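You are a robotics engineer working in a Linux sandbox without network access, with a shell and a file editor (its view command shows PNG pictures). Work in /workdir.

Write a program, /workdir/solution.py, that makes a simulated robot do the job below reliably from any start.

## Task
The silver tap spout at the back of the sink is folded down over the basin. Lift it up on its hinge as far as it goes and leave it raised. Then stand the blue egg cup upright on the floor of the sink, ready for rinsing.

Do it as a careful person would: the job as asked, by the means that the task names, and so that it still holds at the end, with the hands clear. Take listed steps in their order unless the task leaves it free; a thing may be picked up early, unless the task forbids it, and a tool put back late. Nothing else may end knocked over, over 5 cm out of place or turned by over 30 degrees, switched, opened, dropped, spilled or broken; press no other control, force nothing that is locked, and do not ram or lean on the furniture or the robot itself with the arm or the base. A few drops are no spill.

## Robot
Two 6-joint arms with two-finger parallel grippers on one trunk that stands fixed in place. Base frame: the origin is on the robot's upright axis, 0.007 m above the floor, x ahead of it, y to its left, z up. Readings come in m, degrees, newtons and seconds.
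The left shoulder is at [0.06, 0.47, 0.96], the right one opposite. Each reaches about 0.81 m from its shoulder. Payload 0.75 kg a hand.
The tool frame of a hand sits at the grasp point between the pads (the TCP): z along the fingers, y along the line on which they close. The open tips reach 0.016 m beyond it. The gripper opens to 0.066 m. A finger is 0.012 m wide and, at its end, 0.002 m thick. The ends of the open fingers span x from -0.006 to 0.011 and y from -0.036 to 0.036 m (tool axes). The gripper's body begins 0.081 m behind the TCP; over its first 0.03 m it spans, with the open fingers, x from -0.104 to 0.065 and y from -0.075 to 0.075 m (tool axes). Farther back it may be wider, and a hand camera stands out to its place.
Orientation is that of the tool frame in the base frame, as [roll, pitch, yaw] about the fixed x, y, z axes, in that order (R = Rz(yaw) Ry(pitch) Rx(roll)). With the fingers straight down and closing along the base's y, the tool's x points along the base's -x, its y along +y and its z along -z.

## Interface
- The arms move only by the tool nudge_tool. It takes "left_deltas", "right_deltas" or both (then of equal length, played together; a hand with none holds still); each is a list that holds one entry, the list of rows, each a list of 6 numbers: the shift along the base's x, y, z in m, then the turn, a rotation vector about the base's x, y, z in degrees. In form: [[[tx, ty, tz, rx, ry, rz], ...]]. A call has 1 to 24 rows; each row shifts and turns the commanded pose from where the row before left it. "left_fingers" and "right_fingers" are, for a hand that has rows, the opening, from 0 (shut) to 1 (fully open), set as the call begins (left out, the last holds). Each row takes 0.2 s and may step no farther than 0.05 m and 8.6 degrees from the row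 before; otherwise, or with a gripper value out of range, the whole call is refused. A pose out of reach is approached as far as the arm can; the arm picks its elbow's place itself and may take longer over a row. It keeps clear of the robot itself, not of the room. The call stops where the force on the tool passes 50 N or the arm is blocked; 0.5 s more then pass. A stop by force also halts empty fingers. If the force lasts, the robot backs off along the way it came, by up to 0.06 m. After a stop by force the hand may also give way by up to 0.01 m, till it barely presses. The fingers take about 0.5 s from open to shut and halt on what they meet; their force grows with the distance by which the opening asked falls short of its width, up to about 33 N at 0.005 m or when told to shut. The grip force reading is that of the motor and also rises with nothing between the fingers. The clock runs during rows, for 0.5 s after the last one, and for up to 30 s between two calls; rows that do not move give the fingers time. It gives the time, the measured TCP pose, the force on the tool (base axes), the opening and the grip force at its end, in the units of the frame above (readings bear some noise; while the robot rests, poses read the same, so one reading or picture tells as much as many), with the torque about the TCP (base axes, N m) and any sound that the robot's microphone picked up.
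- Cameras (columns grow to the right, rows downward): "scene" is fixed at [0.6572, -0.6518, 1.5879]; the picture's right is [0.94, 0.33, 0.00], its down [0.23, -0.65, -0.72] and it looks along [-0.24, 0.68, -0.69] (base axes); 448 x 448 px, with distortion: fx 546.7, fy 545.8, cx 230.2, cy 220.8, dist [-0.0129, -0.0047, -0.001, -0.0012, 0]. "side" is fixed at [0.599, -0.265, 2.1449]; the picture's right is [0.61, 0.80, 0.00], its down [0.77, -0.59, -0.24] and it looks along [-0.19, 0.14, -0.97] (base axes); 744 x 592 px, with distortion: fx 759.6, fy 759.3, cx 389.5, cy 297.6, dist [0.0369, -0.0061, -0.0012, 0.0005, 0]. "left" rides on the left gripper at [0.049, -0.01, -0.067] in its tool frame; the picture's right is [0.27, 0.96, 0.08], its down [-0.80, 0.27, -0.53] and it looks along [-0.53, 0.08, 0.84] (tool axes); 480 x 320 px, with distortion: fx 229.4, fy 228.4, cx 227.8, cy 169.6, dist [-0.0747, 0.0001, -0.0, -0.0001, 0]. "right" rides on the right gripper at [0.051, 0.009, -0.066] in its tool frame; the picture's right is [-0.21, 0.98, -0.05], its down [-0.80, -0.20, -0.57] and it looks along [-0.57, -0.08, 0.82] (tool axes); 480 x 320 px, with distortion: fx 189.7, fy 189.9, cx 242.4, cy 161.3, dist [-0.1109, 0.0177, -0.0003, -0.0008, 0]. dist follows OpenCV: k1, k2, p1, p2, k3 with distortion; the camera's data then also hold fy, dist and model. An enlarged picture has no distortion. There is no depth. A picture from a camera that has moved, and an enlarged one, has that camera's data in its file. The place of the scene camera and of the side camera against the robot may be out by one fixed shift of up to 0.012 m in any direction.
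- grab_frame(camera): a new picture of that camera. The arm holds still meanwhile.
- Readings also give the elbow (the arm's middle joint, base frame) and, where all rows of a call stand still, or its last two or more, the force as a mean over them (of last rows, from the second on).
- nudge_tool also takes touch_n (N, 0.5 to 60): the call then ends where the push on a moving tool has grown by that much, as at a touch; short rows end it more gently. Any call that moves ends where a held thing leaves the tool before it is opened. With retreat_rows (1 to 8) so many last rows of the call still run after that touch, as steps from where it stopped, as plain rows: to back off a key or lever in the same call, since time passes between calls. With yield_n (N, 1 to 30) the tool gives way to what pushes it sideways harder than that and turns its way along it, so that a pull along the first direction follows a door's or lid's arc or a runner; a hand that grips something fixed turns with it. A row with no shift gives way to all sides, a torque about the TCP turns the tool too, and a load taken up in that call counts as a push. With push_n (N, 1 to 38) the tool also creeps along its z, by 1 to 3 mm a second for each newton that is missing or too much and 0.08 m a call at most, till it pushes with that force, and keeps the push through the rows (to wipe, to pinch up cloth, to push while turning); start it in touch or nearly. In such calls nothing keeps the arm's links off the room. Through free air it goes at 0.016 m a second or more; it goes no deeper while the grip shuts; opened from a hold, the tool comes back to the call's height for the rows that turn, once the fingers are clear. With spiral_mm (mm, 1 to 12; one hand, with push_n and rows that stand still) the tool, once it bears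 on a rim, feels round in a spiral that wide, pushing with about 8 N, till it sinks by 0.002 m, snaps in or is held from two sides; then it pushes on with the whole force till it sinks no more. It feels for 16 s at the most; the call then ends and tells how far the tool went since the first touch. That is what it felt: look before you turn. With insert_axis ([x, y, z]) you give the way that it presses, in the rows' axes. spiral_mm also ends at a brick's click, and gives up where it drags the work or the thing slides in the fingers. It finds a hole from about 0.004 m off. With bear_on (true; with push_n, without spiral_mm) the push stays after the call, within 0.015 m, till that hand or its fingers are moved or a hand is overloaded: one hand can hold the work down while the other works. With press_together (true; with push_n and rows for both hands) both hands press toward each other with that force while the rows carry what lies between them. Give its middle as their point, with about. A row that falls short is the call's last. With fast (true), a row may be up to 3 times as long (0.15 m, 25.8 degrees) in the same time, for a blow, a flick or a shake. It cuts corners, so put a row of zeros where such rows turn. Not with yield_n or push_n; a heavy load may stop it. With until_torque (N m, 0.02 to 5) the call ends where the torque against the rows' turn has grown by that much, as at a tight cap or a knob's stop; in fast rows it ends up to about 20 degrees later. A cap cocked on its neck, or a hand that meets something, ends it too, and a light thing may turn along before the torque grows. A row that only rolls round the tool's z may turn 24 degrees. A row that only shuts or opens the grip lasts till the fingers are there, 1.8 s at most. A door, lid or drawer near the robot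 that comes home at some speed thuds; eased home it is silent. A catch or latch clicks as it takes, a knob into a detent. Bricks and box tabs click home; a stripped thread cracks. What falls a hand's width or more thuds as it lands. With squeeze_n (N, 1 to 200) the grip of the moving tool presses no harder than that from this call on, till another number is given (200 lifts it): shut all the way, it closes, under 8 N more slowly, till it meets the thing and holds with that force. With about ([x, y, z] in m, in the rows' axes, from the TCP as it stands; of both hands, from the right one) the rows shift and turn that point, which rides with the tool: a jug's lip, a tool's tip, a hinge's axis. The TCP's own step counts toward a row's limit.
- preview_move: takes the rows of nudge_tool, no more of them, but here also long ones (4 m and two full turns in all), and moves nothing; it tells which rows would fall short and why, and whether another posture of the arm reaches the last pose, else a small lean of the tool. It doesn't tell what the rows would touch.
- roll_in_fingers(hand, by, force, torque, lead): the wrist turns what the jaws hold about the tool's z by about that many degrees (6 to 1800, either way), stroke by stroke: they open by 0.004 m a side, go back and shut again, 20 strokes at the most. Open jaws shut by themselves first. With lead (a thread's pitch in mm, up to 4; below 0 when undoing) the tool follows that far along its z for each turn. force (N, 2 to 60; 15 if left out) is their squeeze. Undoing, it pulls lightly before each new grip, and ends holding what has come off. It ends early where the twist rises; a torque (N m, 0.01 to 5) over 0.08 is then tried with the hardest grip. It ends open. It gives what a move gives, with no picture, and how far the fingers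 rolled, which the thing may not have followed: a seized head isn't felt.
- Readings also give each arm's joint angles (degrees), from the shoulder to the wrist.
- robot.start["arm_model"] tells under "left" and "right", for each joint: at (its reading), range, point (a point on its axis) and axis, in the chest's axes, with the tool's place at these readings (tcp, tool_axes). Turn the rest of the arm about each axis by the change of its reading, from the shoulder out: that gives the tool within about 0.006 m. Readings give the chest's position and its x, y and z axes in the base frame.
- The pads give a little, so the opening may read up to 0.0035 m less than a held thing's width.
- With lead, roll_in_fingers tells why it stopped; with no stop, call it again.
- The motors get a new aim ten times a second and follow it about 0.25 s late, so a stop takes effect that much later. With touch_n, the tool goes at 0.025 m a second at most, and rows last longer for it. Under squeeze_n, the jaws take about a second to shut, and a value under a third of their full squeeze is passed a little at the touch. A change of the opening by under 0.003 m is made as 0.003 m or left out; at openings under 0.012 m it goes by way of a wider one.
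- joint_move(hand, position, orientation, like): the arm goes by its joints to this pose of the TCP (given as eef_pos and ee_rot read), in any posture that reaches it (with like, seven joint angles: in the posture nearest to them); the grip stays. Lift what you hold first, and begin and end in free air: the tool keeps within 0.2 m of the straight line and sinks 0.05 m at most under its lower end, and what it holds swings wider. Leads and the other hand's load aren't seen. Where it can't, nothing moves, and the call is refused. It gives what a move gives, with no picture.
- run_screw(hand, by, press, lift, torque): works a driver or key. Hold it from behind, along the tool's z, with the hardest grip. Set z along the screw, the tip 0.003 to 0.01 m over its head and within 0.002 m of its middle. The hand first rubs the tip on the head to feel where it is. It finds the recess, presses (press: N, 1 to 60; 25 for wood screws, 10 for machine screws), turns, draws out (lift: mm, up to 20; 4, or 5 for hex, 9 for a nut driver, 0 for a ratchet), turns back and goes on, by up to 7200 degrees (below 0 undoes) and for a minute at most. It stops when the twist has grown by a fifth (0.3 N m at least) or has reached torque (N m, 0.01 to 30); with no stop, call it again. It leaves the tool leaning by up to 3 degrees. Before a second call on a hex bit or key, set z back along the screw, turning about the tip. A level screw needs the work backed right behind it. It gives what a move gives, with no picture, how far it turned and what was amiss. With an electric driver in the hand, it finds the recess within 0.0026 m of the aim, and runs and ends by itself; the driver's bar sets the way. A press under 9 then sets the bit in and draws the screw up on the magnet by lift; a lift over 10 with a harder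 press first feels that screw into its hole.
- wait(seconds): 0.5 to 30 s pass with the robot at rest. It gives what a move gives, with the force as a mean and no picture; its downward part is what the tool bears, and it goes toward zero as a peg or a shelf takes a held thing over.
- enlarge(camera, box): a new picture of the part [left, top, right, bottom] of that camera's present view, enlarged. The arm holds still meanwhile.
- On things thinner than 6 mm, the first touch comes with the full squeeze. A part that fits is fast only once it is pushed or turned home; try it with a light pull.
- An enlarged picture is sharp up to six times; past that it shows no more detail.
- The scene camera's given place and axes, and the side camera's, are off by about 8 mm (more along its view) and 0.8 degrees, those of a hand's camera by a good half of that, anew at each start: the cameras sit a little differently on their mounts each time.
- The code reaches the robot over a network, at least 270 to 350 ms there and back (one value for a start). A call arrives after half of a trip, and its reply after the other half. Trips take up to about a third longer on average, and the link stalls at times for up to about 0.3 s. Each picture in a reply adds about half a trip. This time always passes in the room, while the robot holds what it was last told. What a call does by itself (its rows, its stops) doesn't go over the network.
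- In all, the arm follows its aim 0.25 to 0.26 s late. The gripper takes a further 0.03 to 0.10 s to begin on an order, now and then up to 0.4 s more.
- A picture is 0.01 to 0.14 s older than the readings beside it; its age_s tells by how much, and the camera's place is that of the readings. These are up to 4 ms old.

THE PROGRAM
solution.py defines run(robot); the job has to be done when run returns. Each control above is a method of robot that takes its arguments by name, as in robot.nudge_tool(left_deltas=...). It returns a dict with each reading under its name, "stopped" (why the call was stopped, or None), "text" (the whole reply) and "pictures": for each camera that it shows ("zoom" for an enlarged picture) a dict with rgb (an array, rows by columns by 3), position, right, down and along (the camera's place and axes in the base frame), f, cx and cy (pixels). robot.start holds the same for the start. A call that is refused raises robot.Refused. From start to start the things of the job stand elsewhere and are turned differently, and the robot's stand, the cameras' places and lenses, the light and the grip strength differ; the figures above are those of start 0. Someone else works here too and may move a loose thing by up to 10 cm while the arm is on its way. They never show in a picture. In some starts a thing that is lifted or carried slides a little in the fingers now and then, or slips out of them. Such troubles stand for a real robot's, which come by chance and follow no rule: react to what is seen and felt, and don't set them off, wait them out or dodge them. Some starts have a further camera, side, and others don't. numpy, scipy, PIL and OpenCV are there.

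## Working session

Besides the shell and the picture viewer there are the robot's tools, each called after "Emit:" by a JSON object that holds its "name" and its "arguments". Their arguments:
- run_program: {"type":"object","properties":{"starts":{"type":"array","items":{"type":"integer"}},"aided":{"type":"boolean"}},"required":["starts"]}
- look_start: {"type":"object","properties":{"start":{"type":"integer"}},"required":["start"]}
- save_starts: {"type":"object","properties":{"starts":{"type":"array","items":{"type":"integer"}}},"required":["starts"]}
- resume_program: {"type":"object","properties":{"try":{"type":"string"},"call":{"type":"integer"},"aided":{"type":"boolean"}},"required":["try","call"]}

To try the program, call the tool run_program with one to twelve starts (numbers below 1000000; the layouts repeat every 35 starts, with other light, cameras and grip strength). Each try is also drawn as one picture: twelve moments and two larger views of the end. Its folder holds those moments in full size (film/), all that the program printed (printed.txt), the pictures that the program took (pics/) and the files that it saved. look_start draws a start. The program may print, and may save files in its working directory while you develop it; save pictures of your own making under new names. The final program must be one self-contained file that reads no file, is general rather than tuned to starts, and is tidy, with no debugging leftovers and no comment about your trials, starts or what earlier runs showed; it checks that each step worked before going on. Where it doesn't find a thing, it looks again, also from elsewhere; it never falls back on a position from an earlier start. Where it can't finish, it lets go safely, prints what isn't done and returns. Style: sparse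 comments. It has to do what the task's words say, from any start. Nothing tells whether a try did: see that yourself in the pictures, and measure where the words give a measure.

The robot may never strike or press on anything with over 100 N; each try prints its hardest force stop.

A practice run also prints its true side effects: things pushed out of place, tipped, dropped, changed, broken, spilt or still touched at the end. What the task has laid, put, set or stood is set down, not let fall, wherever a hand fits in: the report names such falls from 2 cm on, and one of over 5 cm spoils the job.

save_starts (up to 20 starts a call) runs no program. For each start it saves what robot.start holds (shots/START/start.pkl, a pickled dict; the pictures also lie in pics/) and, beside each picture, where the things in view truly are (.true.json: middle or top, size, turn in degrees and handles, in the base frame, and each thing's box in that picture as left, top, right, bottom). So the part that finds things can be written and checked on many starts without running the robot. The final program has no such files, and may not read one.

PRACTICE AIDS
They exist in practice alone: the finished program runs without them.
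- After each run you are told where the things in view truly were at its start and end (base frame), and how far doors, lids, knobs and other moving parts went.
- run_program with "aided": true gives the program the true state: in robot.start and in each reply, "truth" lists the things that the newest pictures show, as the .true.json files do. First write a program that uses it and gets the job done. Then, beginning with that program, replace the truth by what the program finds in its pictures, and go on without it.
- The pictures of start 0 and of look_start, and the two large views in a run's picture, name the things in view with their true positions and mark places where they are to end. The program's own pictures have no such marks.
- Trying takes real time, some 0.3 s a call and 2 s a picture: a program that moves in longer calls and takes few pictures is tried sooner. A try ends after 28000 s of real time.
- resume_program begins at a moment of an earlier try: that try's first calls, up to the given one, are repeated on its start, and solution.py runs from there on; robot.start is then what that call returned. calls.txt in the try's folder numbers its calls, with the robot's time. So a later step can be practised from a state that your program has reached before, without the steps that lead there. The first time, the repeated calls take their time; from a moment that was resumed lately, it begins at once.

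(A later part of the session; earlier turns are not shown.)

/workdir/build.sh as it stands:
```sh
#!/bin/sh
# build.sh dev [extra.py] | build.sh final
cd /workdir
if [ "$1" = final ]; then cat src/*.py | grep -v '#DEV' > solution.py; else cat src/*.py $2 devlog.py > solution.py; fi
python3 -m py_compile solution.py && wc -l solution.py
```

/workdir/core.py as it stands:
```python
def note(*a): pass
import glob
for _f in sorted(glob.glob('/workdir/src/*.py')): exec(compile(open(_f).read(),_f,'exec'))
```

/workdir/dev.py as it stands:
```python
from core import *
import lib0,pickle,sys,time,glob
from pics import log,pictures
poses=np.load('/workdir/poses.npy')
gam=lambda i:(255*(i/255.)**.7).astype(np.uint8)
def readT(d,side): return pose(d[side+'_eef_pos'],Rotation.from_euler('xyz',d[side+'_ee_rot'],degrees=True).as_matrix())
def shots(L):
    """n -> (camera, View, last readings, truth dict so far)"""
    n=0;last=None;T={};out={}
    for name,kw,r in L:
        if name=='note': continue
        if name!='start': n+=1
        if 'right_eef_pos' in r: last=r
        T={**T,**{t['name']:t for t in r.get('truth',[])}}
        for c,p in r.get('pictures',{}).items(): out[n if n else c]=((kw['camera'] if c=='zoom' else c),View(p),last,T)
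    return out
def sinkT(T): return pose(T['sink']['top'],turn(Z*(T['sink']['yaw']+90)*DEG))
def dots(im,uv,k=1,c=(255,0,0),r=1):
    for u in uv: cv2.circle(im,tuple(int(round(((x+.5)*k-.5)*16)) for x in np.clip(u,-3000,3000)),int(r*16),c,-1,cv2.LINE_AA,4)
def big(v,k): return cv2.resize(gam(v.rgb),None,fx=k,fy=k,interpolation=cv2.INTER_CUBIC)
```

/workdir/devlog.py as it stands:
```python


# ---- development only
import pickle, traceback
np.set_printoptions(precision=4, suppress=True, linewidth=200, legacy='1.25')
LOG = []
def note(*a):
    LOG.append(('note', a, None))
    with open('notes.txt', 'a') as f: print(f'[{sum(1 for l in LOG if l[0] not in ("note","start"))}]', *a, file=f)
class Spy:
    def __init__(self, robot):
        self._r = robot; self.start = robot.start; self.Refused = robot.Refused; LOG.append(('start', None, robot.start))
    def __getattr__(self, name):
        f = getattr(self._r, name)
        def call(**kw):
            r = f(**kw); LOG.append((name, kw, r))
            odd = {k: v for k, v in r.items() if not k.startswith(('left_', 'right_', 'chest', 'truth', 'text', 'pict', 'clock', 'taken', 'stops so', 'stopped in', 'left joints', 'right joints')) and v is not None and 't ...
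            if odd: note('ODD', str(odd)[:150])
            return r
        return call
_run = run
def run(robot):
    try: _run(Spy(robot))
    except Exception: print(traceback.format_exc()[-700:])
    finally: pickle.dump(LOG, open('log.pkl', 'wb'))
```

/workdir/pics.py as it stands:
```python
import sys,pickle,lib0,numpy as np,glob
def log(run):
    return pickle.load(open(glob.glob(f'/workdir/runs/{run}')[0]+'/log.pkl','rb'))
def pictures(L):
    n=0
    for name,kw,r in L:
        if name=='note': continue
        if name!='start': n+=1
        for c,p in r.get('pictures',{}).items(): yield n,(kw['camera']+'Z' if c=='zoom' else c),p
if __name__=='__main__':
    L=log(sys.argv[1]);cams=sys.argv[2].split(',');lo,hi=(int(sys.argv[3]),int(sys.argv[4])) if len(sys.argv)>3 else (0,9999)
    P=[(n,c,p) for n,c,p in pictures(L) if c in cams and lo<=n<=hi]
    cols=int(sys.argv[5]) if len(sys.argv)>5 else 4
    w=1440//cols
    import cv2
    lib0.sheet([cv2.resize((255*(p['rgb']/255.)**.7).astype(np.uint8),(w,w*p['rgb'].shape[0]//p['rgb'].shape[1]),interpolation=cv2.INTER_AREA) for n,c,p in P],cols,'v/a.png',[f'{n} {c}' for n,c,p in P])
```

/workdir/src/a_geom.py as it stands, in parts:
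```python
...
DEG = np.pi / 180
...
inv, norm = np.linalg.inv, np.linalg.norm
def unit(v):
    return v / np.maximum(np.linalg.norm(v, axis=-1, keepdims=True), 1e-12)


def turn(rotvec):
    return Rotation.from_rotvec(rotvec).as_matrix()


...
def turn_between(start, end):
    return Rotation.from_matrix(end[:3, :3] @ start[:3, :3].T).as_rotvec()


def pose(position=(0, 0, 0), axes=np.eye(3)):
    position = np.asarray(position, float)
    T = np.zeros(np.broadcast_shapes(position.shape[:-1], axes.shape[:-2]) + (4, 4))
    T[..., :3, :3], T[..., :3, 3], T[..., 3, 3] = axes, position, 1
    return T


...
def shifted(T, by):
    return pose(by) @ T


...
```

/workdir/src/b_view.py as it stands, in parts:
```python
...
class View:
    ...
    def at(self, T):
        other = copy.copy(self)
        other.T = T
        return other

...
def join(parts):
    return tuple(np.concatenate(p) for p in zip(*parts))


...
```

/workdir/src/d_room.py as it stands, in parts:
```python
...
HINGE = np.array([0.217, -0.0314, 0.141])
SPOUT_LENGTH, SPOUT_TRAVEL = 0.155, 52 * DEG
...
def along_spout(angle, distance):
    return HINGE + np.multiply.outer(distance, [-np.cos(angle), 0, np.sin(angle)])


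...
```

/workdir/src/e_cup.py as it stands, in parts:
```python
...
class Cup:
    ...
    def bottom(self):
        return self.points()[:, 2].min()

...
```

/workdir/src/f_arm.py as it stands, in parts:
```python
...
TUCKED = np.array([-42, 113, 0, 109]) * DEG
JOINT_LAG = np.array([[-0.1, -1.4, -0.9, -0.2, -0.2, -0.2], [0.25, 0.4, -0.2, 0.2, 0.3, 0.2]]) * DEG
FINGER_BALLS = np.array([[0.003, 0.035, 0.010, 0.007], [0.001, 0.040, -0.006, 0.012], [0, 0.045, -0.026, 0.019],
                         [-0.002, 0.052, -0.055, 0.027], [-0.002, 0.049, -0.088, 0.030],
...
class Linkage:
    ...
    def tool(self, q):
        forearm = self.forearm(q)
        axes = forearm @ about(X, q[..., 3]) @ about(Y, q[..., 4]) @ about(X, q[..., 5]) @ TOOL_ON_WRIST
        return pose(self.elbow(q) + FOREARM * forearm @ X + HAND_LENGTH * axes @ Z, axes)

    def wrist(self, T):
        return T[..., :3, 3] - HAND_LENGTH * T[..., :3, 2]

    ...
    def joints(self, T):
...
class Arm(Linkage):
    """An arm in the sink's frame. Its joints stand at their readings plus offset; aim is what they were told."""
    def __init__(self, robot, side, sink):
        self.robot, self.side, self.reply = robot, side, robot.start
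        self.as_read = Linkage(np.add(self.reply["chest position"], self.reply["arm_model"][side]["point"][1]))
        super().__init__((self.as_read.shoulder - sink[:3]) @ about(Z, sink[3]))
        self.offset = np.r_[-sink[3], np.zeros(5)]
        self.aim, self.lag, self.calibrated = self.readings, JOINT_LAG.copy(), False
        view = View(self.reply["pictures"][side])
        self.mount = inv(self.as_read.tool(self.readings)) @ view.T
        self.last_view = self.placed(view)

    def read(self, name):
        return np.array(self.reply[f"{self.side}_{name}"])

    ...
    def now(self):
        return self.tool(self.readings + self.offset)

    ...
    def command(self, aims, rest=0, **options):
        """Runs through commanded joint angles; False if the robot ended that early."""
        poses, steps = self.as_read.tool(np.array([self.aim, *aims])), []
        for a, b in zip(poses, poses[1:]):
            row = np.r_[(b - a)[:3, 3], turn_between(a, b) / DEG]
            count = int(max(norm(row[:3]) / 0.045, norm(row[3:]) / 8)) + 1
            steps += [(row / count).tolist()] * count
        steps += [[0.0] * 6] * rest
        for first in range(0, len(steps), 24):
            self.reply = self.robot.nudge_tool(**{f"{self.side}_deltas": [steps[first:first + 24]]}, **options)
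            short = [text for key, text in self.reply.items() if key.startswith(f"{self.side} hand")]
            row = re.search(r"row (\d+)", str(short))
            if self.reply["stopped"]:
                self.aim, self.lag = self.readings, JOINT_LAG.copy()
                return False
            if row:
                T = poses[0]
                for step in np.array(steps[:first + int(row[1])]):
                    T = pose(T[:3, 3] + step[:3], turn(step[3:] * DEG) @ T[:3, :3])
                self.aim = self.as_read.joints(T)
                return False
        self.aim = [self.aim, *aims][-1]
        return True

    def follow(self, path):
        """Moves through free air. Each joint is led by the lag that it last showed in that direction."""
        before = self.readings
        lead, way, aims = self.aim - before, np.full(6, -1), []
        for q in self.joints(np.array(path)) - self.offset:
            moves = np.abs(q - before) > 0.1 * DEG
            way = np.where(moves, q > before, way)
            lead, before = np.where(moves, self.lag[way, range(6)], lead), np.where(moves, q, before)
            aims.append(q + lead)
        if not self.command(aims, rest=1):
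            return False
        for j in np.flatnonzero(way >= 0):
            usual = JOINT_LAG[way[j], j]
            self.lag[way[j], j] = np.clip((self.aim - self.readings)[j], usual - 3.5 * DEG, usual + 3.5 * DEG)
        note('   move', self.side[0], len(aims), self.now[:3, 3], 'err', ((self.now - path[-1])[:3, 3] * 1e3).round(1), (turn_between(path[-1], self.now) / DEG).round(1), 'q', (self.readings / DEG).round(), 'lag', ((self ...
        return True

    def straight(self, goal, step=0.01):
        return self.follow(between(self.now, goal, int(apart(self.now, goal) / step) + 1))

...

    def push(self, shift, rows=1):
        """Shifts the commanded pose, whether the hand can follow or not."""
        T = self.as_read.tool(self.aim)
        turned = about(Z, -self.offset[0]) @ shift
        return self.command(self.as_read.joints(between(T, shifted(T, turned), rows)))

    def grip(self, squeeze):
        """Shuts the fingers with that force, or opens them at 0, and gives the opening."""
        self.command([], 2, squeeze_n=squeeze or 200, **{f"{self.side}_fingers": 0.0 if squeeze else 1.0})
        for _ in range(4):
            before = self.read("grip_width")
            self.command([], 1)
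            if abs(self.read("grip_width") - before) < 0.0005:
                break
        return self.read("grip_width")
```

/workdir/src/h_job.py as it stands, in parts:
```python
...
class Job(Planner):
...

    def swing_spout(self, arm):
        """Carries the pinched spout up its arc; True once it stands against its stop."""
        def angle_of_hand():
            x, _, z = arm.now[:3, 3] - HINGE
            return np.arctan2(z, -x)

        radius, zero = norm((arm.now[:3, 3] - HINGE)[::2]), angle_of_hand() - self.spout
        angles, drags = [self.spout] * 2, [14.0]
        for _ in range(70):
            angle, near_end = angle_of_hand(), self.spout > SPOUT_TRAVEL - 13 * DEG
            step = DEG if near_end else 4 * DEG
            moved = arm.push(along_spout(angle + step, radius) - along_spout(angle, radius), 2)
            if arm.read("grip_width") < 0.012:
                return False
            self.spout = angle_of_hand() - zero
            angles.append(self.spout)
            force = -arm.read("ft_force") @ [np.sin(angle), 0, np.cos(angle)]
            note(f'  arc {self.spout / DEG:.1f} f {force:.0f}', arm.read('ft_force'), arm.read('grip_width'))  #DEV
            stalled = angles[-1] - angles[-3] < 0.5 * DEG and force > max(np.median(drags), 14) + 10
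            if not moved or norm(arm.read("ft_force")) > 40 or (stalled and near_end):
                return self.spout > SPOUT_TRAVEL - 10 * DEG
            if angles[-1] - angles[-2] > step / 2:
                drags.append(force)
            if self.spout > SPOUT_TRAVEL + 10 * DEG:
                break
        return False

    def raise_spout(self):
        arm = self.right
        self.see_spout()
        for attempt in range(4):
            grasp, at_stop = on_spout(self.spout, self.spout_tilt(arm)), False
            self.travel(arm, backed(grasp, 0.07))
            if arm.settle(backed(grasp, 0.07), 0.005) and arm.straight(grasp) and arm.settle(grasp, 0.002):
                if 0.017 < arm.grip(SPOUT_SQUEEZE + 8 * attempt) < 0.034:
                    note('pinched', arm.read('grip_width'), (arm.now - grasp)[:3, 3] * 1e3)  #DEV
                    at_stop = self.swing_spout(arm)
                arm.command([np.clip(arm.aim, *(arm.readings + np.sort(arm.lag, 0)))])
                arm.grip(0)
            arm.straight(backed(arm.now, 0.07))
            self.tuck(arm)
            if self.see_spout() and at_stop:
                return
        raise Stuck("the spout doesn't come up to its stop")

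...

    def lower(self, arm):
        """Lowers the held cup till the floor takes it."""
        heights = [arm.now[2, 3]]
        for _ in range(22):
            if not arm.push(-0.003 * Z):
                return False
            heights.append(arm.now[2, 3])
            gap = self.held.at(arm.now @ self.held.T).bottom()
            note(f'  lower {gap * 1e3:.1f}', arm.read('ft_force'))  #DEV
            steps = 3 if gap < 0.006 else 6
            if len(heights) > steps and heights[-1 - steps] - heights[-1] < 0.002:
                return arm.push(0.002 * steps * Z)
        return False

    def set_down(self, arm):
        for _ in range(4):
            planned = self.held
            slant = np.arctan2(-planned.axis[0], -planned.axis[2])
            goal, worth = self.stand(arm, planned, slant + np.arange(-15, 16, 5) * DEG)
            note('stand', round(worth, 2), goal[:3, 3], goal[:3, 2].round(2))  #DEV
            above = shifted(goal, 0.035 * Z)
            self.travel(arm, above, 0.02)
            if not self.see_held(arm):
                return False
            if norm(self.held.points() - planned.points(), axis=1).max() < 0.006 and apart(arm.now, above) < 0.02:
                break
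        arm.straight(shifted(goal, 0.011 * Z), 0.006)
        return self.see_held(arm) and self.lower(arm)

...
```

View /workdir/runs/010_start22/film.png

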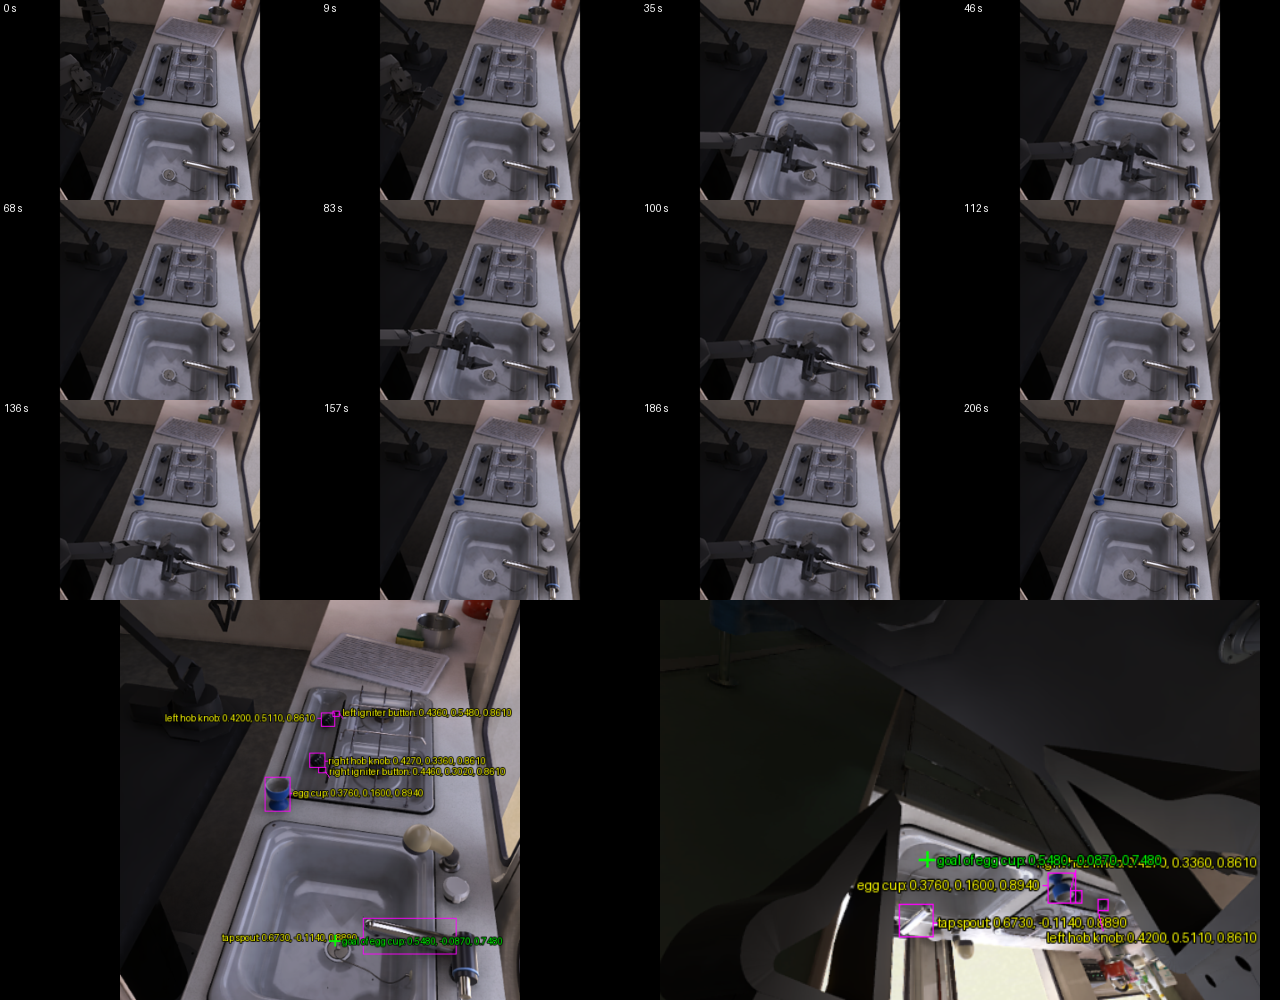

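```bash
cd /workdir && cat > stiff2.py <<'E'
from dev import *
from scipy.optimize import least_squares
np.set_printoptions(precision=2,suppress=True,linewidth=200)
D=[]
for run in ['009_start7','010_start21','009_start1','009_start11','010_start20']:
    L=log(run);n=0;C=None
    K=Linkage(np.add(L[0][2]["chest position"], L[0][2]["arm_model"]['right']["point"][1]))
    for name,kw,r in L:
        if name in('note','start'): continue
        n+=1
        if 'right_deltas' in kw:
            T=readT(r,'right')
            if r['stopped']: C=T; continue
            if C is None: continue
            for s in np.array(kw['right_deltas'][0]): C=pose(C[:3,3]+s[:3],turn(s[3:]*DEG)@C[:3,:3])
            q=K.joints(T)
            J=np.column_stack([np.r_[(K.tool(q+1e-5*e)-K.tool(q))[:3,3],turn_between(K.tool(q),K.tool(q+1e-5*e))]/1e-5 for e in np.eye(6)])
            D.append((run,n,K.joints(C)-q,J,np.r_[r['right_ft_force'],r['right_torque']],r['right_grip_width']))
free=[d for d in D if d[5]>0.06]; held=[d for d in D if d[5]<0.03]
for name,S in (('free',free),('spout',held)):
    lag=np.array([d[2] for d in S])/DEG
    print(name,len(S),'lag 5/50/95%',*np.percentile(lag,[5,50,95],axis=0))
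    tau=np.array([-d[3].T@d[4] for d in S])
    print('  exact',[(round(np.polyfit(lag[:,j]*DEG,tau[:,j],1)[0]),round(float(np.corrcoef(lag[:,j],tau[:,j])[0,1]),2)) for j in range(6)])
    def res(x):
        out=[]
        for _,_,l,J,w,_ in S:
            Js=J*np.r_[1,1,1,x[7],x[7],x[7]][:,None]
            e=-np.linalg.solve(Js@Js.T+x[6]**2*np.eye(6),Js@(x[:6]*l))*np.r_[1,1,1,x[7],x[7],x[7]]
            out.append((e-w)*[1,1,1,10,10,10])
        return np.ravel(out)
    f=least_squares(res,[80,80,80,20,10,10,0.03,0.3],loss='soft_l1')
    print('  dls',f.x,np.abs(f.fun.reshape(-1,6)).mean(0),np.abs([d[4] for d in S]).mean(0))
E
python3 stiff2.py
```

```text
free 157 lag 5/50/95% [-0.2  -2.13 -1.13 -1.66 -1.88 -0.69] [ 0.17 -0.7   0.22 -0.64 -0.35  0.28] [1.   1.69 4.09 0.49 0.28 1.22]
  exact [(2, 0.01), (53, 0.58), (69, 0.54), (-2, -0.08), (-28, -0.14), (1, 0.22)]
  dls [  3.18 161.34  98.12  16.24 -24.95  13.45   0.22  -0.  ] [6.68 7.68 2.42 1.83 1.65 1.22] [8.77 9.68 3.86 0.18 0.16 0.12]
spout 58 lag 5/50/95% [-0.47 -3.03 -1.04 -1.62 -0.67 -1.22] [-0.09 -1.59 -0.52 -0.41  0.03 -0.3 ] [0.08 0.79 0.36 0.67 0.54 0.75]
  exact [(290, 0.49), (158, 0.78), (244, 0.44), (47, 0.75), (195, 0.54), (7, 0.55)]
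  dls [79.95 22.1  88.55  3.79 23.27  2.42 -0.   -0.  ] [14.1   9.11  6.44  1.83  0.96  2.35] [16.45 10.07  7.22  0.19  0.1   0.22]
```

```bash
cd /workdir && cat > exp3.py <<'E'


def run(robot):
    def go(tag, d, n=2, **kw):
        r = robot.nudge_tool(right_deltas=[[list(np.array(d, float) / n)] * n], **kw)
        note(tag, np.array(r['right_eef_pos']) * 1e3, np.delete(r['right_joint angles'], 2), r['right_ft_force'], r['right_torque'], r['right_grip_width'], (r['stopped'] or '')[30:60])
        return r
    up = [0, 0, 0.0093, 0, 0, 0]
    for k in range(5): go('open', up)
    go('back', [0, 0, -0.0465, 0, 0, 0], 6)
    go('grip', [0] * 6, 8, right_fingers=0.0, squeeze_n=7)
    for k in range(7): go('sq7', up)
    go('back', [0, 0, -0.075, 0, 0, 0], 8)
    go('back', [0, 0, 0.010, 0, 0, 0], 2)
    go('grip', [0] * 6, 8, right_fingers=0.0, squeeze_n=18)
    for k in range(7): go('sq18', up)
    for k in range(3): go('pitch', [0, 0, -0.008, 0, 2, 0])
E
./build.sh dev exp3.py
```

```text
1190 solution.py
```

Emit:
{"name": "resume_program", "arguments": {"try": "runs/010_start22", "call": 24}}

```text
start 22: the program ran to its end; ended at 88 s after 27 calls; force stops 1, the hardest at 50 N; side effects: tap spout is still touched; picture: runs/011_start22/film.png
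truly, at the start (base frame, m): tap spout middle [0.673, -0.114, 0.888], turned to 52.0 degrees (shut 0.0, open 52.0); egg cup middle [0.376, 0.16, 0.894], turned -87.0 degrees; sink top [0.548, -0.087, 0.748], turned -88.0 degrees; right igniter button middle [0.446, 0.302, 0.861], slid to -0.0 (shut 0.0, open 0.003); right hob knob middle [0.427, 0.336, 0.861], turned to 0.0 degrees (shut 0.0, open 150.0); sink plug middle [0.559, -0.092, 0.757], turned -113.0 degrees; plug chain middle [0.632, -0.135, 0.772]; cutlery drawer middle [0.495, -0.101, 0.667], slid to 0.0 (shut 0.0, open 0.31); hand shower middle [0.706, 0.052, 0.916], turned -88.0 degrees
truly, at the end (base frame, m): tap spout middle [0.673, -0.114, 0.889], turned to 51.4 degrees (shut 0.0, open 52.0); egg cup middle [0.376, 0.16, 0.894], turned -87.0 degrees; sink top [0.548, -0.087, 0.748], turned -88.0 degrees; plug chain middle [0.632, -0.135, 0.772]; sink plug middle [0.559, -0.092, 0.757], turned -113.0 degrees; tap knob middle [0.767, -0.181, 0.891], turned to -0.0 degrees (shut 0.0, open 90.0); shower valve knob middle [0.755, -0.004, 0.888], turned to 0.0 degrees (shut 0.0, open 90.0); hand shower middle [0.706, 0.052, 0.916], turned -88.0 degrees; cutlery drawer middle [0.495, -0.101, 0.667], slid to 0.0 (shut 0.0, open 0.31); left hob knob middle [0.42, 0.511, 0.861], turned to 0.0 degrees (shut 0.0, open 150.0); beaker middle [0.641, -0.432, 0.684], turned -65.0 degrees; left igniter button middle [0.436, 0.548, 0.861], slid to -0.0 (shut 0.0, open 0.003); right hob knob middle [0.427, 0.336, 0.861], turned to 0.0 degrees (shut 0.0, open 150.0); right igniter button middle [0.446, 0.302, 0.861], slid to -0.0 (shut 0.0, open 0.003); wire clip middle [0.522, 0.491, 0.858], turned -88.0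 degrees; beaker middle [0.711, -0.505, 0.693], turned -132.0 degrees
truly, parts that move: tap spout turns from 0 (shut) to 52 (open) degrees: 52 at the start, 51 to 52 on the way, 51.4 at the end; right igniter button slides from 0 (shut) to 3 (open) mm: -0 at the start, -0 to -0 on the way, -0 at the end; right hob knob turns from 0 (shut) to 150 (open) degrees: 0 at the start, 0 to 0 on the way, 0 at the end; cutlery drawer slides from 0 (shut) to 310 (open) mm: 0 at the start, 0 to 0 on the way, 0 at the end; left hob knob turns from 0 (shut) to 150 (open) degrees: 0 at the start, 0 to 0 on the way, 0 at the end; left igniter button slides from 0 (shut) to 3 (open) mm: -0 at the start, -0 to -0 on the way, -0 at the end; tap knob turns from 0 (shut) to 90 (open) degrees: -0 at the start, -0 to -0 on the way, -0 at the end; shower valve knob turns from 0 (shut) to 90 (open) degrees: 0 at the start, 0 to 0 on the way, 0 at the end
```

```bash
cd /workdir && cat runs/011*/notes.txt | cut -c1-170
```

```text
[1] open [ 641.  -128.6  878.2] [  41.2   50.5   73.6 -104.6   40.4  121.8] [-2.6, -3.4, -1.5] [-0.05, -0.01, 0.12] 0.0661 
[2] open [ 639.7 -129.4  876. ] [  41.2   50.5   73.6 -103.4   40.4  120.3] [5.6, 3.5, -7.9] [-0.09, -0.22, -0.14] 0.0661 
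[3] open [ 639.5 -129.6  880.7] [  41.2   49.9   73.6 -102.3   40.2  118.8] [0.8, 0.1, -8.0] [-0.15, -0.28, -0.3] 0.0661 
[4] open [ 639.7 -129.7  890.8] [  41.2   48.8   73.6 -100.9   40.   116.9] [-1.6, -0.5, -8.8] [-0.14, -0.22, -0.28] 0.0661 
[5] open [ 639.7 -129.3  900.9] [ 41.3  47.7  73.6 -99.6  39.9 115.5] [2.7, 2.9, -7.8] [-0.15, -0.26, -0.29] 0.0661 
[6] back [ 640.8 -125.7  885. ] [  41.3   50.1   73.5 -105.5   40.5  123.2] [0.3, 0.4, 4.9] [0.16, 0.31, 0.3] 0.0661 
[7] grip [ 641.1 -126.4  883. ] [  41.3   50.4   73.6 -106.2   40.7  123.5] [-1.5, -2.8, 3.4] [0.0, -0.08, -0.05] 0.0267 
[8] sq7 [ 640.5 -126.2  881.4] [  41.3   50.4   73.5 -105.1   40.5  121.8] [0.4, -0.2, -2.3] [-0.15, -0.28, -0.29] 0.0264 
[9] sq7 [ 638.9 -125.9  878.2] [  41.5   50.4   73.4 -103.    40.2  119.8] [-4.1, -3.3, 0.7] [-0.04, 0.01, 0.13] 0.0244 
[10] sq7 [ 638.7 -125.9  878.3] [  41.5   50.3   73.4 -102.6   40.   119.2] [12.4, 12.2, -6.8] [-0.13, -0.15, -0.57] 0.0244 
[11] sq7 [ 638.2 -126.   878.6] [  41.4   50.    73.4 -101.5   39.6  118. ] [17.7, 16.0, -12.5] [-0.2, -0.31, -0.46] 0.0244 
[12] sq7 [ 637.5 -125.9  878.9] [  41.5   49.7   73.4 -100.2   39.3  116.3] [22.0, 18.7, -16.3] [-0.18, -0.27, -0.54] 0.0244 
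[13] sq7 [ 635.7 -125.8  879.4] [ 41.6  49.4  73.4 -98.5  39.2 114. ] [16.1, 14.1, -17.6] [0.0, 0.01, 0.0] 0.0249 
[14] sq7 [ 635.2 -125.7  879.5] [ 41.7  49.3  73.1 -97.2  39.2 112.3] [15.2, 15.0, -21.2] [-0.17, -0.29, -0.43] 0.0249 
[15] ODD {'stopped': 'stopped in row 8 (right hand): the held thing left the tool; the commanded pose is now the measured one'}
[15] back [ 640.  -125.3  873.7] [  41.4   51.3   73.7 -107.1   40.7  125.1] [-2.5, -2.0, 0.3] [-0.01, 0.0, 0.16] 0.022  the held thing left the tool;
[16] back [ 639.2 -125.6  872.7] [  41.4   51.2   73.7 -106.3   40.6  123.6] [6.6, 5.6, -6.3] [-0.19, -0.22, -0.41] 0.0217 
[17] grip [ 639.1 -125.4  872.6] [  41.4   51.2   73.7 -106.    40.5  123.5] [6.1, 3.6, -4.9] [0.03, 0.06, -0.27] 0.0212 
[18] sq18 [ 638.9 -125.5  872.7] [  41.4   51.1   73.7 -105.5   40.3  122.8] [14.3, 11.8, -13.0] [-0.1, -0.27, -0.56] 0.0212 
[19] sq18 [ 638.6 -125.5  872.7] [  41.4   50.8   73.7 -104.3   39.8  121.5] [23.0, 18.1, -17.7] [-0.09, -0.19, -0.68] 0.0212 
[20] sq18 [ 637.4 -125.6  873.1] [  41.4   50.4   73.7 -102.6   39.4  119.2] [18.5, 12.1, -19.7] [-0.2, -0.19, -0.75] 0.0215 
[21] sq18 [ 637.1 -125.5  873.2] [  41.5   50.4   73.4 -101.1   39.3  117.7] [21.7, 16.3, -25.1] [-0.14, -0.16, -0.7] 0.0215 
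[22] sq18 [ 636.9 -125.5  873.3] [  41.5   50.2   73.2 -100.    39.   116.4] [29.8, 23.7, -28.3] [-0.06, -0.13, -0.76] 0.0215 
[23] ODD {'stopped': 'stopped in row 2 (right hand): the force on the tool passed its limit at 50 N (the readings are from after the stop); the commanded pose 
[23] sq18 [ 636.8 -125.   873.1] [ 41.5  50.2  73.1 -99.2  38.8 115.4] [4.5, 3.4, -1.9] [-0.18, -0.09, -0.61] 0.0215  the force on the tool passed 
[24] sq18 [ 636.8 -125.   873.1] [ 41.5  50.2  72.9 -98.6  38.8 114.9] [9.3, 7.5, -7.1] [0.08, -0.07, -0.49] 0.0215 
[25] pitch [ 636.6 -124.7  872.7] [ 41.4  50.   72.4 -95.7  38.1 112. ] [2.3, 1.2, -2.5] [-0.13, -0.2, -0.6] 0.0215 
[26] pitch [ 636.5 -124.1  872.2] [ 41.4  49.9  71.8 -92.7  37.5 109.8] [-6.8, -2.2, 2.9] [-0.08, -0.18, -0.46] 0.0212 
[27] pitch [ 636.5 -123.4  869.9] [ 41.2  49.8  71.3 -89.7  36.4 107.3] [-12.0, -5.8, 7.1] [-0.05, -0.18, -0.47] 0.0212 
```

```bash
cd /workdir && cat > lags.py <<'E'
from dev import *
import os
np.set_printoptions(precision=2,suppress=True,linewidth=200)
D=[]
for ri,d in enumerate(sorted(glob.glob('runs/009*')+glob.glob('runs/010*'))):
    L=log(os.path.basename(d));C=readT(L[0][2],'right');z=0
    K=Linkage(np.add(L[0][2]["chest position"], L[0][2]["arm_model"]['right']["point"][1]));q0=K.joints(C)
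    for name,kw,r in L:
        if name!='nudge_tool' or 'right_deltas' not in kw: continue
        qs=[K.joints(C)]
        for s in np.array(kw['right_deltas'][0]): C=pose(C[:3,3]+s[:3],turn(s[3:]*DEG)@C[:3,:3]); qs.append(K.joints(C))
        T=readT(r,'right');q=K.joints(T);qs=np.array(qs)
        if r['stopped']: C=T;z=1;q0=q;continue
        if r['right_grip_width']>0.06 and not any(kw['right_deltas'][0][-1]):
            for j in range(6):
                s=np.sign(q[j]-q0[j])
                if abs(q[j]-q0[j])>0.3*DEG and (s*qs[:,j]).max()<s*qs[-1,j]+0.02*DEG: D.append((ri,j,s,z,(qs[-1,j]-q[j])/DEG,q[1]/DEG,abs(q[j]-q0[j])/DEG))
        q0=q
D=np.array(D);np.save('lags.npy',D)
for j in range(6):
    out=[]
    for lo,hi in((-60,-30),(-30,20),(20,70)):
        for s in(-1,1):
            m=(D[:,1]==j)&(D[:,2]==s)&(D[:,5]>lo)&(D[:,5]<=hi)
            if m.sum()>3:
                within=np.concatenate([D[m&(D[:,0]==r),4]-D[m&(D[:,0]==r),4].mean() for r in np.unique(D[m,0])])
                out.append(f'{lo},{s:+d}: {D[m,4].mean():.2f}±{D[m,4].std():.2f}({within.std():.2f}) n{m.sum()}')
    print(j+1,' | '.join(out))
for j in range(6):
    print(j+1,[[(round(D[m,4].mean(),2),round(D[m,4].std(),2)) for s in(-1,1) for m in [(D[:,1]==j)&(D[:,2]==s)&(D[:,5]>15)&sel]] for sel in (D[:,3]==1,D[:,6]<2,D[:,6]>10)])
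E
python3 lags.py 2>&1 | sed 's/np.float64//g'
```

```text
1 -60,-1: 1.29±0.39(0.22) n11 | -60,+1: 0.69±0.71(0.15) n18 | -30,-1: 0.25±0.51(0.16) n30 | -30,+1: 0.11±0.37(0.16) n32 | 20,-1: -0.01±0.23(0.12) n119 | 20,+1: 0.18±0.26(0.11) n93
2 -60,-1: -0.64±0.37(0.10) n50 | -30,-1: -1.21±0.45(0.36) n30 | -30,+1: 0.55±0.38(0.19) n35 | 20,-1: -1.93±0.56(0.26) n79 | 20,+1: 0.62±0.44(0.27) n164
3 -60,+1: 1.75±1.24(0.17) n47 | -30,-1: -0.86±0.61(0.27) n26 | -30,+1: 0.26±0.54(0.28) n44 | 20,-1: -1.26±0.91(0.59) n206 | 20,+1: -0.21±0.83(0.47) n134
4 -60,-1: -0.69±0.33(0.00) n13 | -60,+1: -0.36±0.72(0.18) n39 | -30,-1: 0.18±0.80(0.48) n28 | -30,+1: -0.56±1.13(0.51) n41 | 20,-1: -0.12±1.20(1.11) n191 | 20,+1: 0.22±1.53(1.41) n127
5 -60,+1: -0.75±0.64(0.12) n45 | -30,-1: -0.78±0.67(0.28) n49 | -30,+1: 0.21±0.59(0.20) n20 | 20,-1: 0.11±0.60(0.40) n148 | 20,+1: 0.33±0.81(0.56) n161
6 -60,-1: 0.27±1.05(0.27) n41 | -60,+1: 0.60±0.78(0.00) n14 | -30,-1: 0.33±1.17(0.63) n41 | -30,+1: -0.13±0.71(0.33) n25 | 20,-1: -0.25±1.39(1.29) n145 | 20,+1: 0.14±1.05(0.98) n190
1 [[((0.03), (0.19)), ((0.19), (0.12))], [((-0.01), (0.24)), ((0.12), (0.29))], [((-0.09), (0.2)), ((0.21), (0.26))]]
2 [[((-1.56), (0.48)), ((1.06), (0.33))], [((-1.94), (0.65)), ((0.67), (0.41))], [((-1.91), (0.56)), ((0.52), (0.47))]]
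3 [[((-0.28), (0.59)), ((0.52), (0.58))], [((-1.16), (0.96)), ((-0.13), (0.92))], [((-1.29), (0.92)), ((-0.25), (0.81))]]
4 [[((-0.56), (0.75)), ((-0.68), (0.66))], [((-0.39), (1.26)), ((0.01), (1.46))], [((0.3), (0.99)), ((-0.71), (1.09))]]
5 [[((-0.37), (0.45)), ((-0.25), (0.56))], [((0.21), (0.66)), ((0.4), (0.72))], [((-0.19), (0.57)), ((0.43), (0.85))]]
6 [[((0.32), (0.64)), ((0.26), (0.66))], [((-0.0), (1.34)), ((0.29), (1.16))], [((0.37), (0.94)), ((0.01), (0.76))]]
```

```bash
cd /workdir && cat > lags2.py <<'E'
from dev import *
import os
from scipy.optimize import least_squares
np.set_printoptions(precision=2,suppress=True,linewidth=200)
R=[]
for ri,d in enumerate(sorted(glob.glob('runs/009*')+glob.glob('runs/010*'))):
    L=log(os.path.basename(d));C=C0=readT(L[0][2],'right');S=[]
    K=Linkage(np.add(L[0][2]["chest position"], L[0][2]["arm_model"]['right']["point"][1]));q0=K.joints(C)
    for name,kw,r in L:
        if name!='nudge_tool' or 'right_deltas' not in kw: continue
        qs=[K.joints(C)]
        for s in np.array(kw['right_deltas'][0]): C=pose(C[:3,3]+s[:3],turn(s[3:]*DEG)@C[:3,:3]); qs.append(K.joints(C))
        T=readT(r,'right');q=K.joints(T);qs=np.array(qs)
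        if r['stopped']: break
        if r['right_grip_width']>0.036 and not any(kw['right_deltas'][0][-1]):
            s=np.sign(q-q0); ok=(abs(q-q0)>0.3*DEG)&((s*qs).max(0)<s*qs[-1]+0.02*DEG)
            S.append((C,q,s,ok))
        q0=q
    Cs,Q,Sg,OK=map(np.array,zip(*S))
    reach=norm((K.wrist(Cs)-K.shoulder)[:,:2],axis=1)
    def res(x):
        lag=(K.joints(pose(Cs[:,:3,3]+x[:3]*1e-3,Cs[:,:3,:3]@turn(x[3:6]*DEG)))-Q)/DEG
        f=np.tile(x[6:12],(len(Q),1)); f[:,1]+=x[12]*(reach-0.5)/0.3
        lag[:,1]-=x[13]*reach/0.5; lag[:,2]-=x[14]
        return (lag-Sg*f)*OK
    f=least_squares(lambda x:np.r_[res(x).ravel(),x[13:]*0.5],np.zeros(15),loss='soft_l1',f_scale=0.2)
    R.append(np.r_[f.x,np.sqrt((res(f.x)**2).sum(0)/OK.sum(0))])
    if ri%3==0: print(d[5:],f.x[:3],f.x[3:6],'fric',f.x[6:12],f.x[12:],'rms',R[-1][15:])
R=np.array(R);print(R.mean(0));print(R.std(0));print(R.min(0));print(R.max(0))
E
python3 lags2.py
```

```text
009_start1 [-0.16 -0.17  4.47] [-0.55 -0.57  0.22] fric [0.17 0.61 0.51 0.22 0.13 0.31] [-0.63 -1.04 -0.36] rms [0.04 0.09 0.12 0.29 0.15 0.31]
009_start14 [-1.06  0.04  4.04] [-0.04 -0.79  0.08] fric [0.15 1.33 0.41 0.17 0.13 0.12] [ 0.89 -1.61 -0.42] rms [0.15 0.2  0.25 0.19 0.19 0.37]
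009_start4 [-1.25 -0.93  4.52] [-0.5  -0.66  0.04] fric [ 0.11  1.18  0.41 -0.01  0.27  0.1 ] [ 0.74 -1.57 -0.42] rms [0.12 0.1  0.25 0.19 0.28 0.29]
009_start7 [-1.26 -0.77  4.96] [-0.44 -0.69 -0.04] fric [0.12 1.33 0.52 0.15 0.18 0.24] [ 1.   -1.71 -0.16] rms [0.06 0.07 0.03 0.15 0.13 0.12]
010_start12 [-1.92 -3.03  4.96] [-0.9  -0.27  0.  ] fric [0.16 1.2  0.42 0.06 0.21 0.11] [ 0.83 -1.75  0.2 ] rms [0.1  0.16 0.3  0.36 0.21 0.45]
010_start16 [-0.43  0.73  5.36] [-0.63 -0.78  0.08] fric [0.09 1.39 0.5  0.13 0.13 0.23] [ 0.66 -1.56 -0.63] rms [0.07 0.19 0.4  0.13 0.32 0.28]
010_start19 [-1.75 -0.72  4.66] [-0.66 -0.46  0.04] fric [0.11 1.21 0.46 0.13 0.2  0.15] [ 0.75 -1.58 -0.3 ] rms [0.08 0.12 0.19 0.34 0.21 0.39]
010_start22 [-0.47 -0.56  6.79] [-0.84 -0.57 -0.01] fric [0.25 1.19 0.47 0.23 0.23 0.12] [ 0.73 -1.61 -0.3 ] rms [0.18 0.16 0.33 0.38 0.22 0.37]
[-0.93 -0.87  5.49 -0.44 -0.57  0.03  0.15  1.21  0.44  0.12  0.2   0.13  0.65 -1.58 -0.31  0.11  0.14  0.22  0.29  0.21  0.33]
[0.75 1.07 1.39 0.57 0.2  0.09 0.04 0.16 0.09 0.11 0.07 0.1  0.3  0.21 0.2  0.04 0.03 0.08 0.09 0.06 0.09]
[-2.95 -3.39  3.25 -0.9  -0.94 -0.13  0.08  0.61  0.23 -0.15  0.09 -0.03 -0.63 -1.94 -0.69  0.04  0.07  0.03  0.11  0.09  0.12]
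[ 0.59  0.73  8.1   1.1  -0.12  0.26  0.25  1.39  0.61  0.35  0.33  0.42  1.   -1.04  0.2   0.21  0.2   0.4   0.44  0.32  0.46]
```

```bash
cd /workdir && cat > edit.py <<'E'
def sub(p,a,b):
    p='/workdir/src/'+p; s=open(p).read(); assert s.count(a)==1,(p,a,s.count(a)); open(p,'w').write(s.replace(a,b))
def block(p,start,end,new):
    """replace from start up to (not including) end"""
    p='/workdir/src/'+p; s=open(p).read(); assert s.count(start)==1,(start,s.count(start)); i=s.index(start); j=s.index(end,i+1) if end else len(s)
    open(p,'w').write(s[:i]+new+s[j:])
E
cp -r src src_v1; python3 - <<'E'
from edit import *
p='f_arm.py'
block(p,"JOINT_LAG = ","FINGER_BALLS","""JOINT_SAG = np.array([0, -1.55, -0.3, 0, 0, 0]) * DEG
JOINT_FRICTION = np.array([0.13, 1.15, 0.4, 0.12, 0.17, 0.13]) * DEG
JOINT_STIFFNESS = 155
""")
sub(p,"self.aim, self.lag, self.calibrated = self.readings, JOINT_LAG.copy(), False","self.aim, self.calibrated = self.led(self.readings, 0), False")
sub(p,"self.aim, self.lag = self.readings, JOINT_LAG.copy()","self.aim = self.readings")
block(p,"    def follow(","    def straight",'''    def led(self, q, way):
        """The command that brings the joints to q against sag and friction, moving each that way (-1 to 1)."""
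        reach = norm((self.wrist(self.tool(q)) - self.shoulder)[:2])
        return q + (JOINT_SAG + way * JOINT_FRICTION) * [1, reach / 0.5, 1, 1, 1, 1]

    def slack(self):
        """Where the command lies within each joint's friction, from -1 to 1."""
        middle, upper = self.led(self.readings, 0), self.led(self.readings, 1)
        return np.clip((self.aim - middle) / (upper - middle), -1, 1)

    def follow(self, path):
        """Moves through free air; where the joints come to rest then tells what their command truly is."""
        way, before, reversal, aims = self.slack(), self.readings, self.readings, []
        for q in self.joints(np.array(path)) - self.offset:
            moves = np.abs(q - before) > 0.1 * DEG
            reversal = np.where(moves & (way * (q - before) < 0), before, reversal)
            way, before = np.where(moves, np.sign(q - before), way), np.where(moves, q, before)
            aims.append(self.led(q, way))
        if not self.command(aims, rest=1):
            return False
        self.aim = self.led(self.readings, np.where(way * (self.readings - reversal) > 0.1 * DEG, way, self.slack()))
        note('   move', self.side[0], len(aims), self.now[:3, 3], 'err', ((self.now - path[-1])[:3, 3] * 1e3).round(1), (turn_between(path[-1], self.now) / DEG).round(1), 'q', (self.readings / DEG).round())  #DEV
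        return True

''')
block(p,"    def push(","    def grip",'''    def press(self, start, shift, force):
        """Takes a short step from that pose and bears on with that force, whether the hand can follow or not."""
        q = self.joints(shifted(start, shift))
        levers = (self.tool(q + 1e-4 * np.eye(6)) - self.tool(q))[:, :3, 3] / 1e-4
        way = np.clip((q - self.joints(start)) / (0.05 * DEG), -1, 1)
        aim = self.led(q - self.offset, way) + levers @ force / JOINT_STIFFNESS
        return self.command([(self.aim + aim) / 2, aim])

    def relax(self):
        self.command([self.led(self.readings, self.slack())])

''')
p='h_job.py'
block(p,"    def swing_spout(","    def raise_spout",'''    def swing_spout(self, arm):
        """Carries the pinched spout up its arc; True once it stands against its stop."""
        def about_hinge():
            x, _, z = arm.now[:3, 3] - HINGE
            return np.arctan2(z, -x), np.hypot(x, z)

        axes, zero = arm.now[:3, :3], about_hinge()[0] - self.spout
        force, stalls = 2.0, 0
        for _ in range(80):
            (angle, radius), near_end = about_hinge(), self.spout > SPOUT_TRAVEL - 12 * DEG
            step = (2 if near_end else 4) * DEG
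            shift = along_spout(angle + step, radius) - along_spout(angle, radius)
            moved = arm.press(pose(arm.now[:3, 3], axes), shift, force * unit(shift))
            if arm.read("grip_width") < 0.012:
                return False
            self.spout = about_hinge()[0] - zero
            share = (about_hinge()[0] - angle) / step
            stalls = stalls + 1 if share < 0.15 else 0
            note(f'  arc {self.spout / DEG:.1f} f {force:.0f}', arm.read('ft_force'), arm.read('grip_width'), round(radius * 1e3, 1), round(arm.now[1, 3] * 1e3, 1), (turn_between(pose(axes=axes), arm.now) / DEG).round(1))  #DEV
            force = max(force + np.clip(3 * (1 - share), -3, 3), 0)
            if near_end and (stalls == 3 or not moved):
                return True
            if force > 36 or self.spout > SPOUT_TRAVEL + 10 * DEG:
                break
        return False

''')
sub(p,"arm.command([np.clip(arm.aim, *(arm.readings + np.sort(arm.lag, 0)))])","arm.relax()")
block(p,"    def lower(","    def set_down",'''    def lower(self, arm):
        """Lowers the held cup till the floor takes it."""
        start, heights = arm.now, [arm.now[2, 3]]
        for depth in np.arange(22) * 0.003:
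            if not arm.press(shifted(start, -depth * Z), -0.003 * Z, np.zeros(3)):
                return False
            heights.append(arm.now[2, 3])
            gap = self.held.at(arm.now @ self.held.T).bottom()
            note(f'  lower {gap * 1e3:.1f}', arm.read('ft_force'))  #DEV
            steps = 3 if gap < 0.006 else 6
            if len(heights) > steps and heights[-1 - steps] - heights[-1] < 0.002:
                arm.relax()
                return True
        return False

''')
E
./build.sh dev
```

```text
1187 solution.py
```

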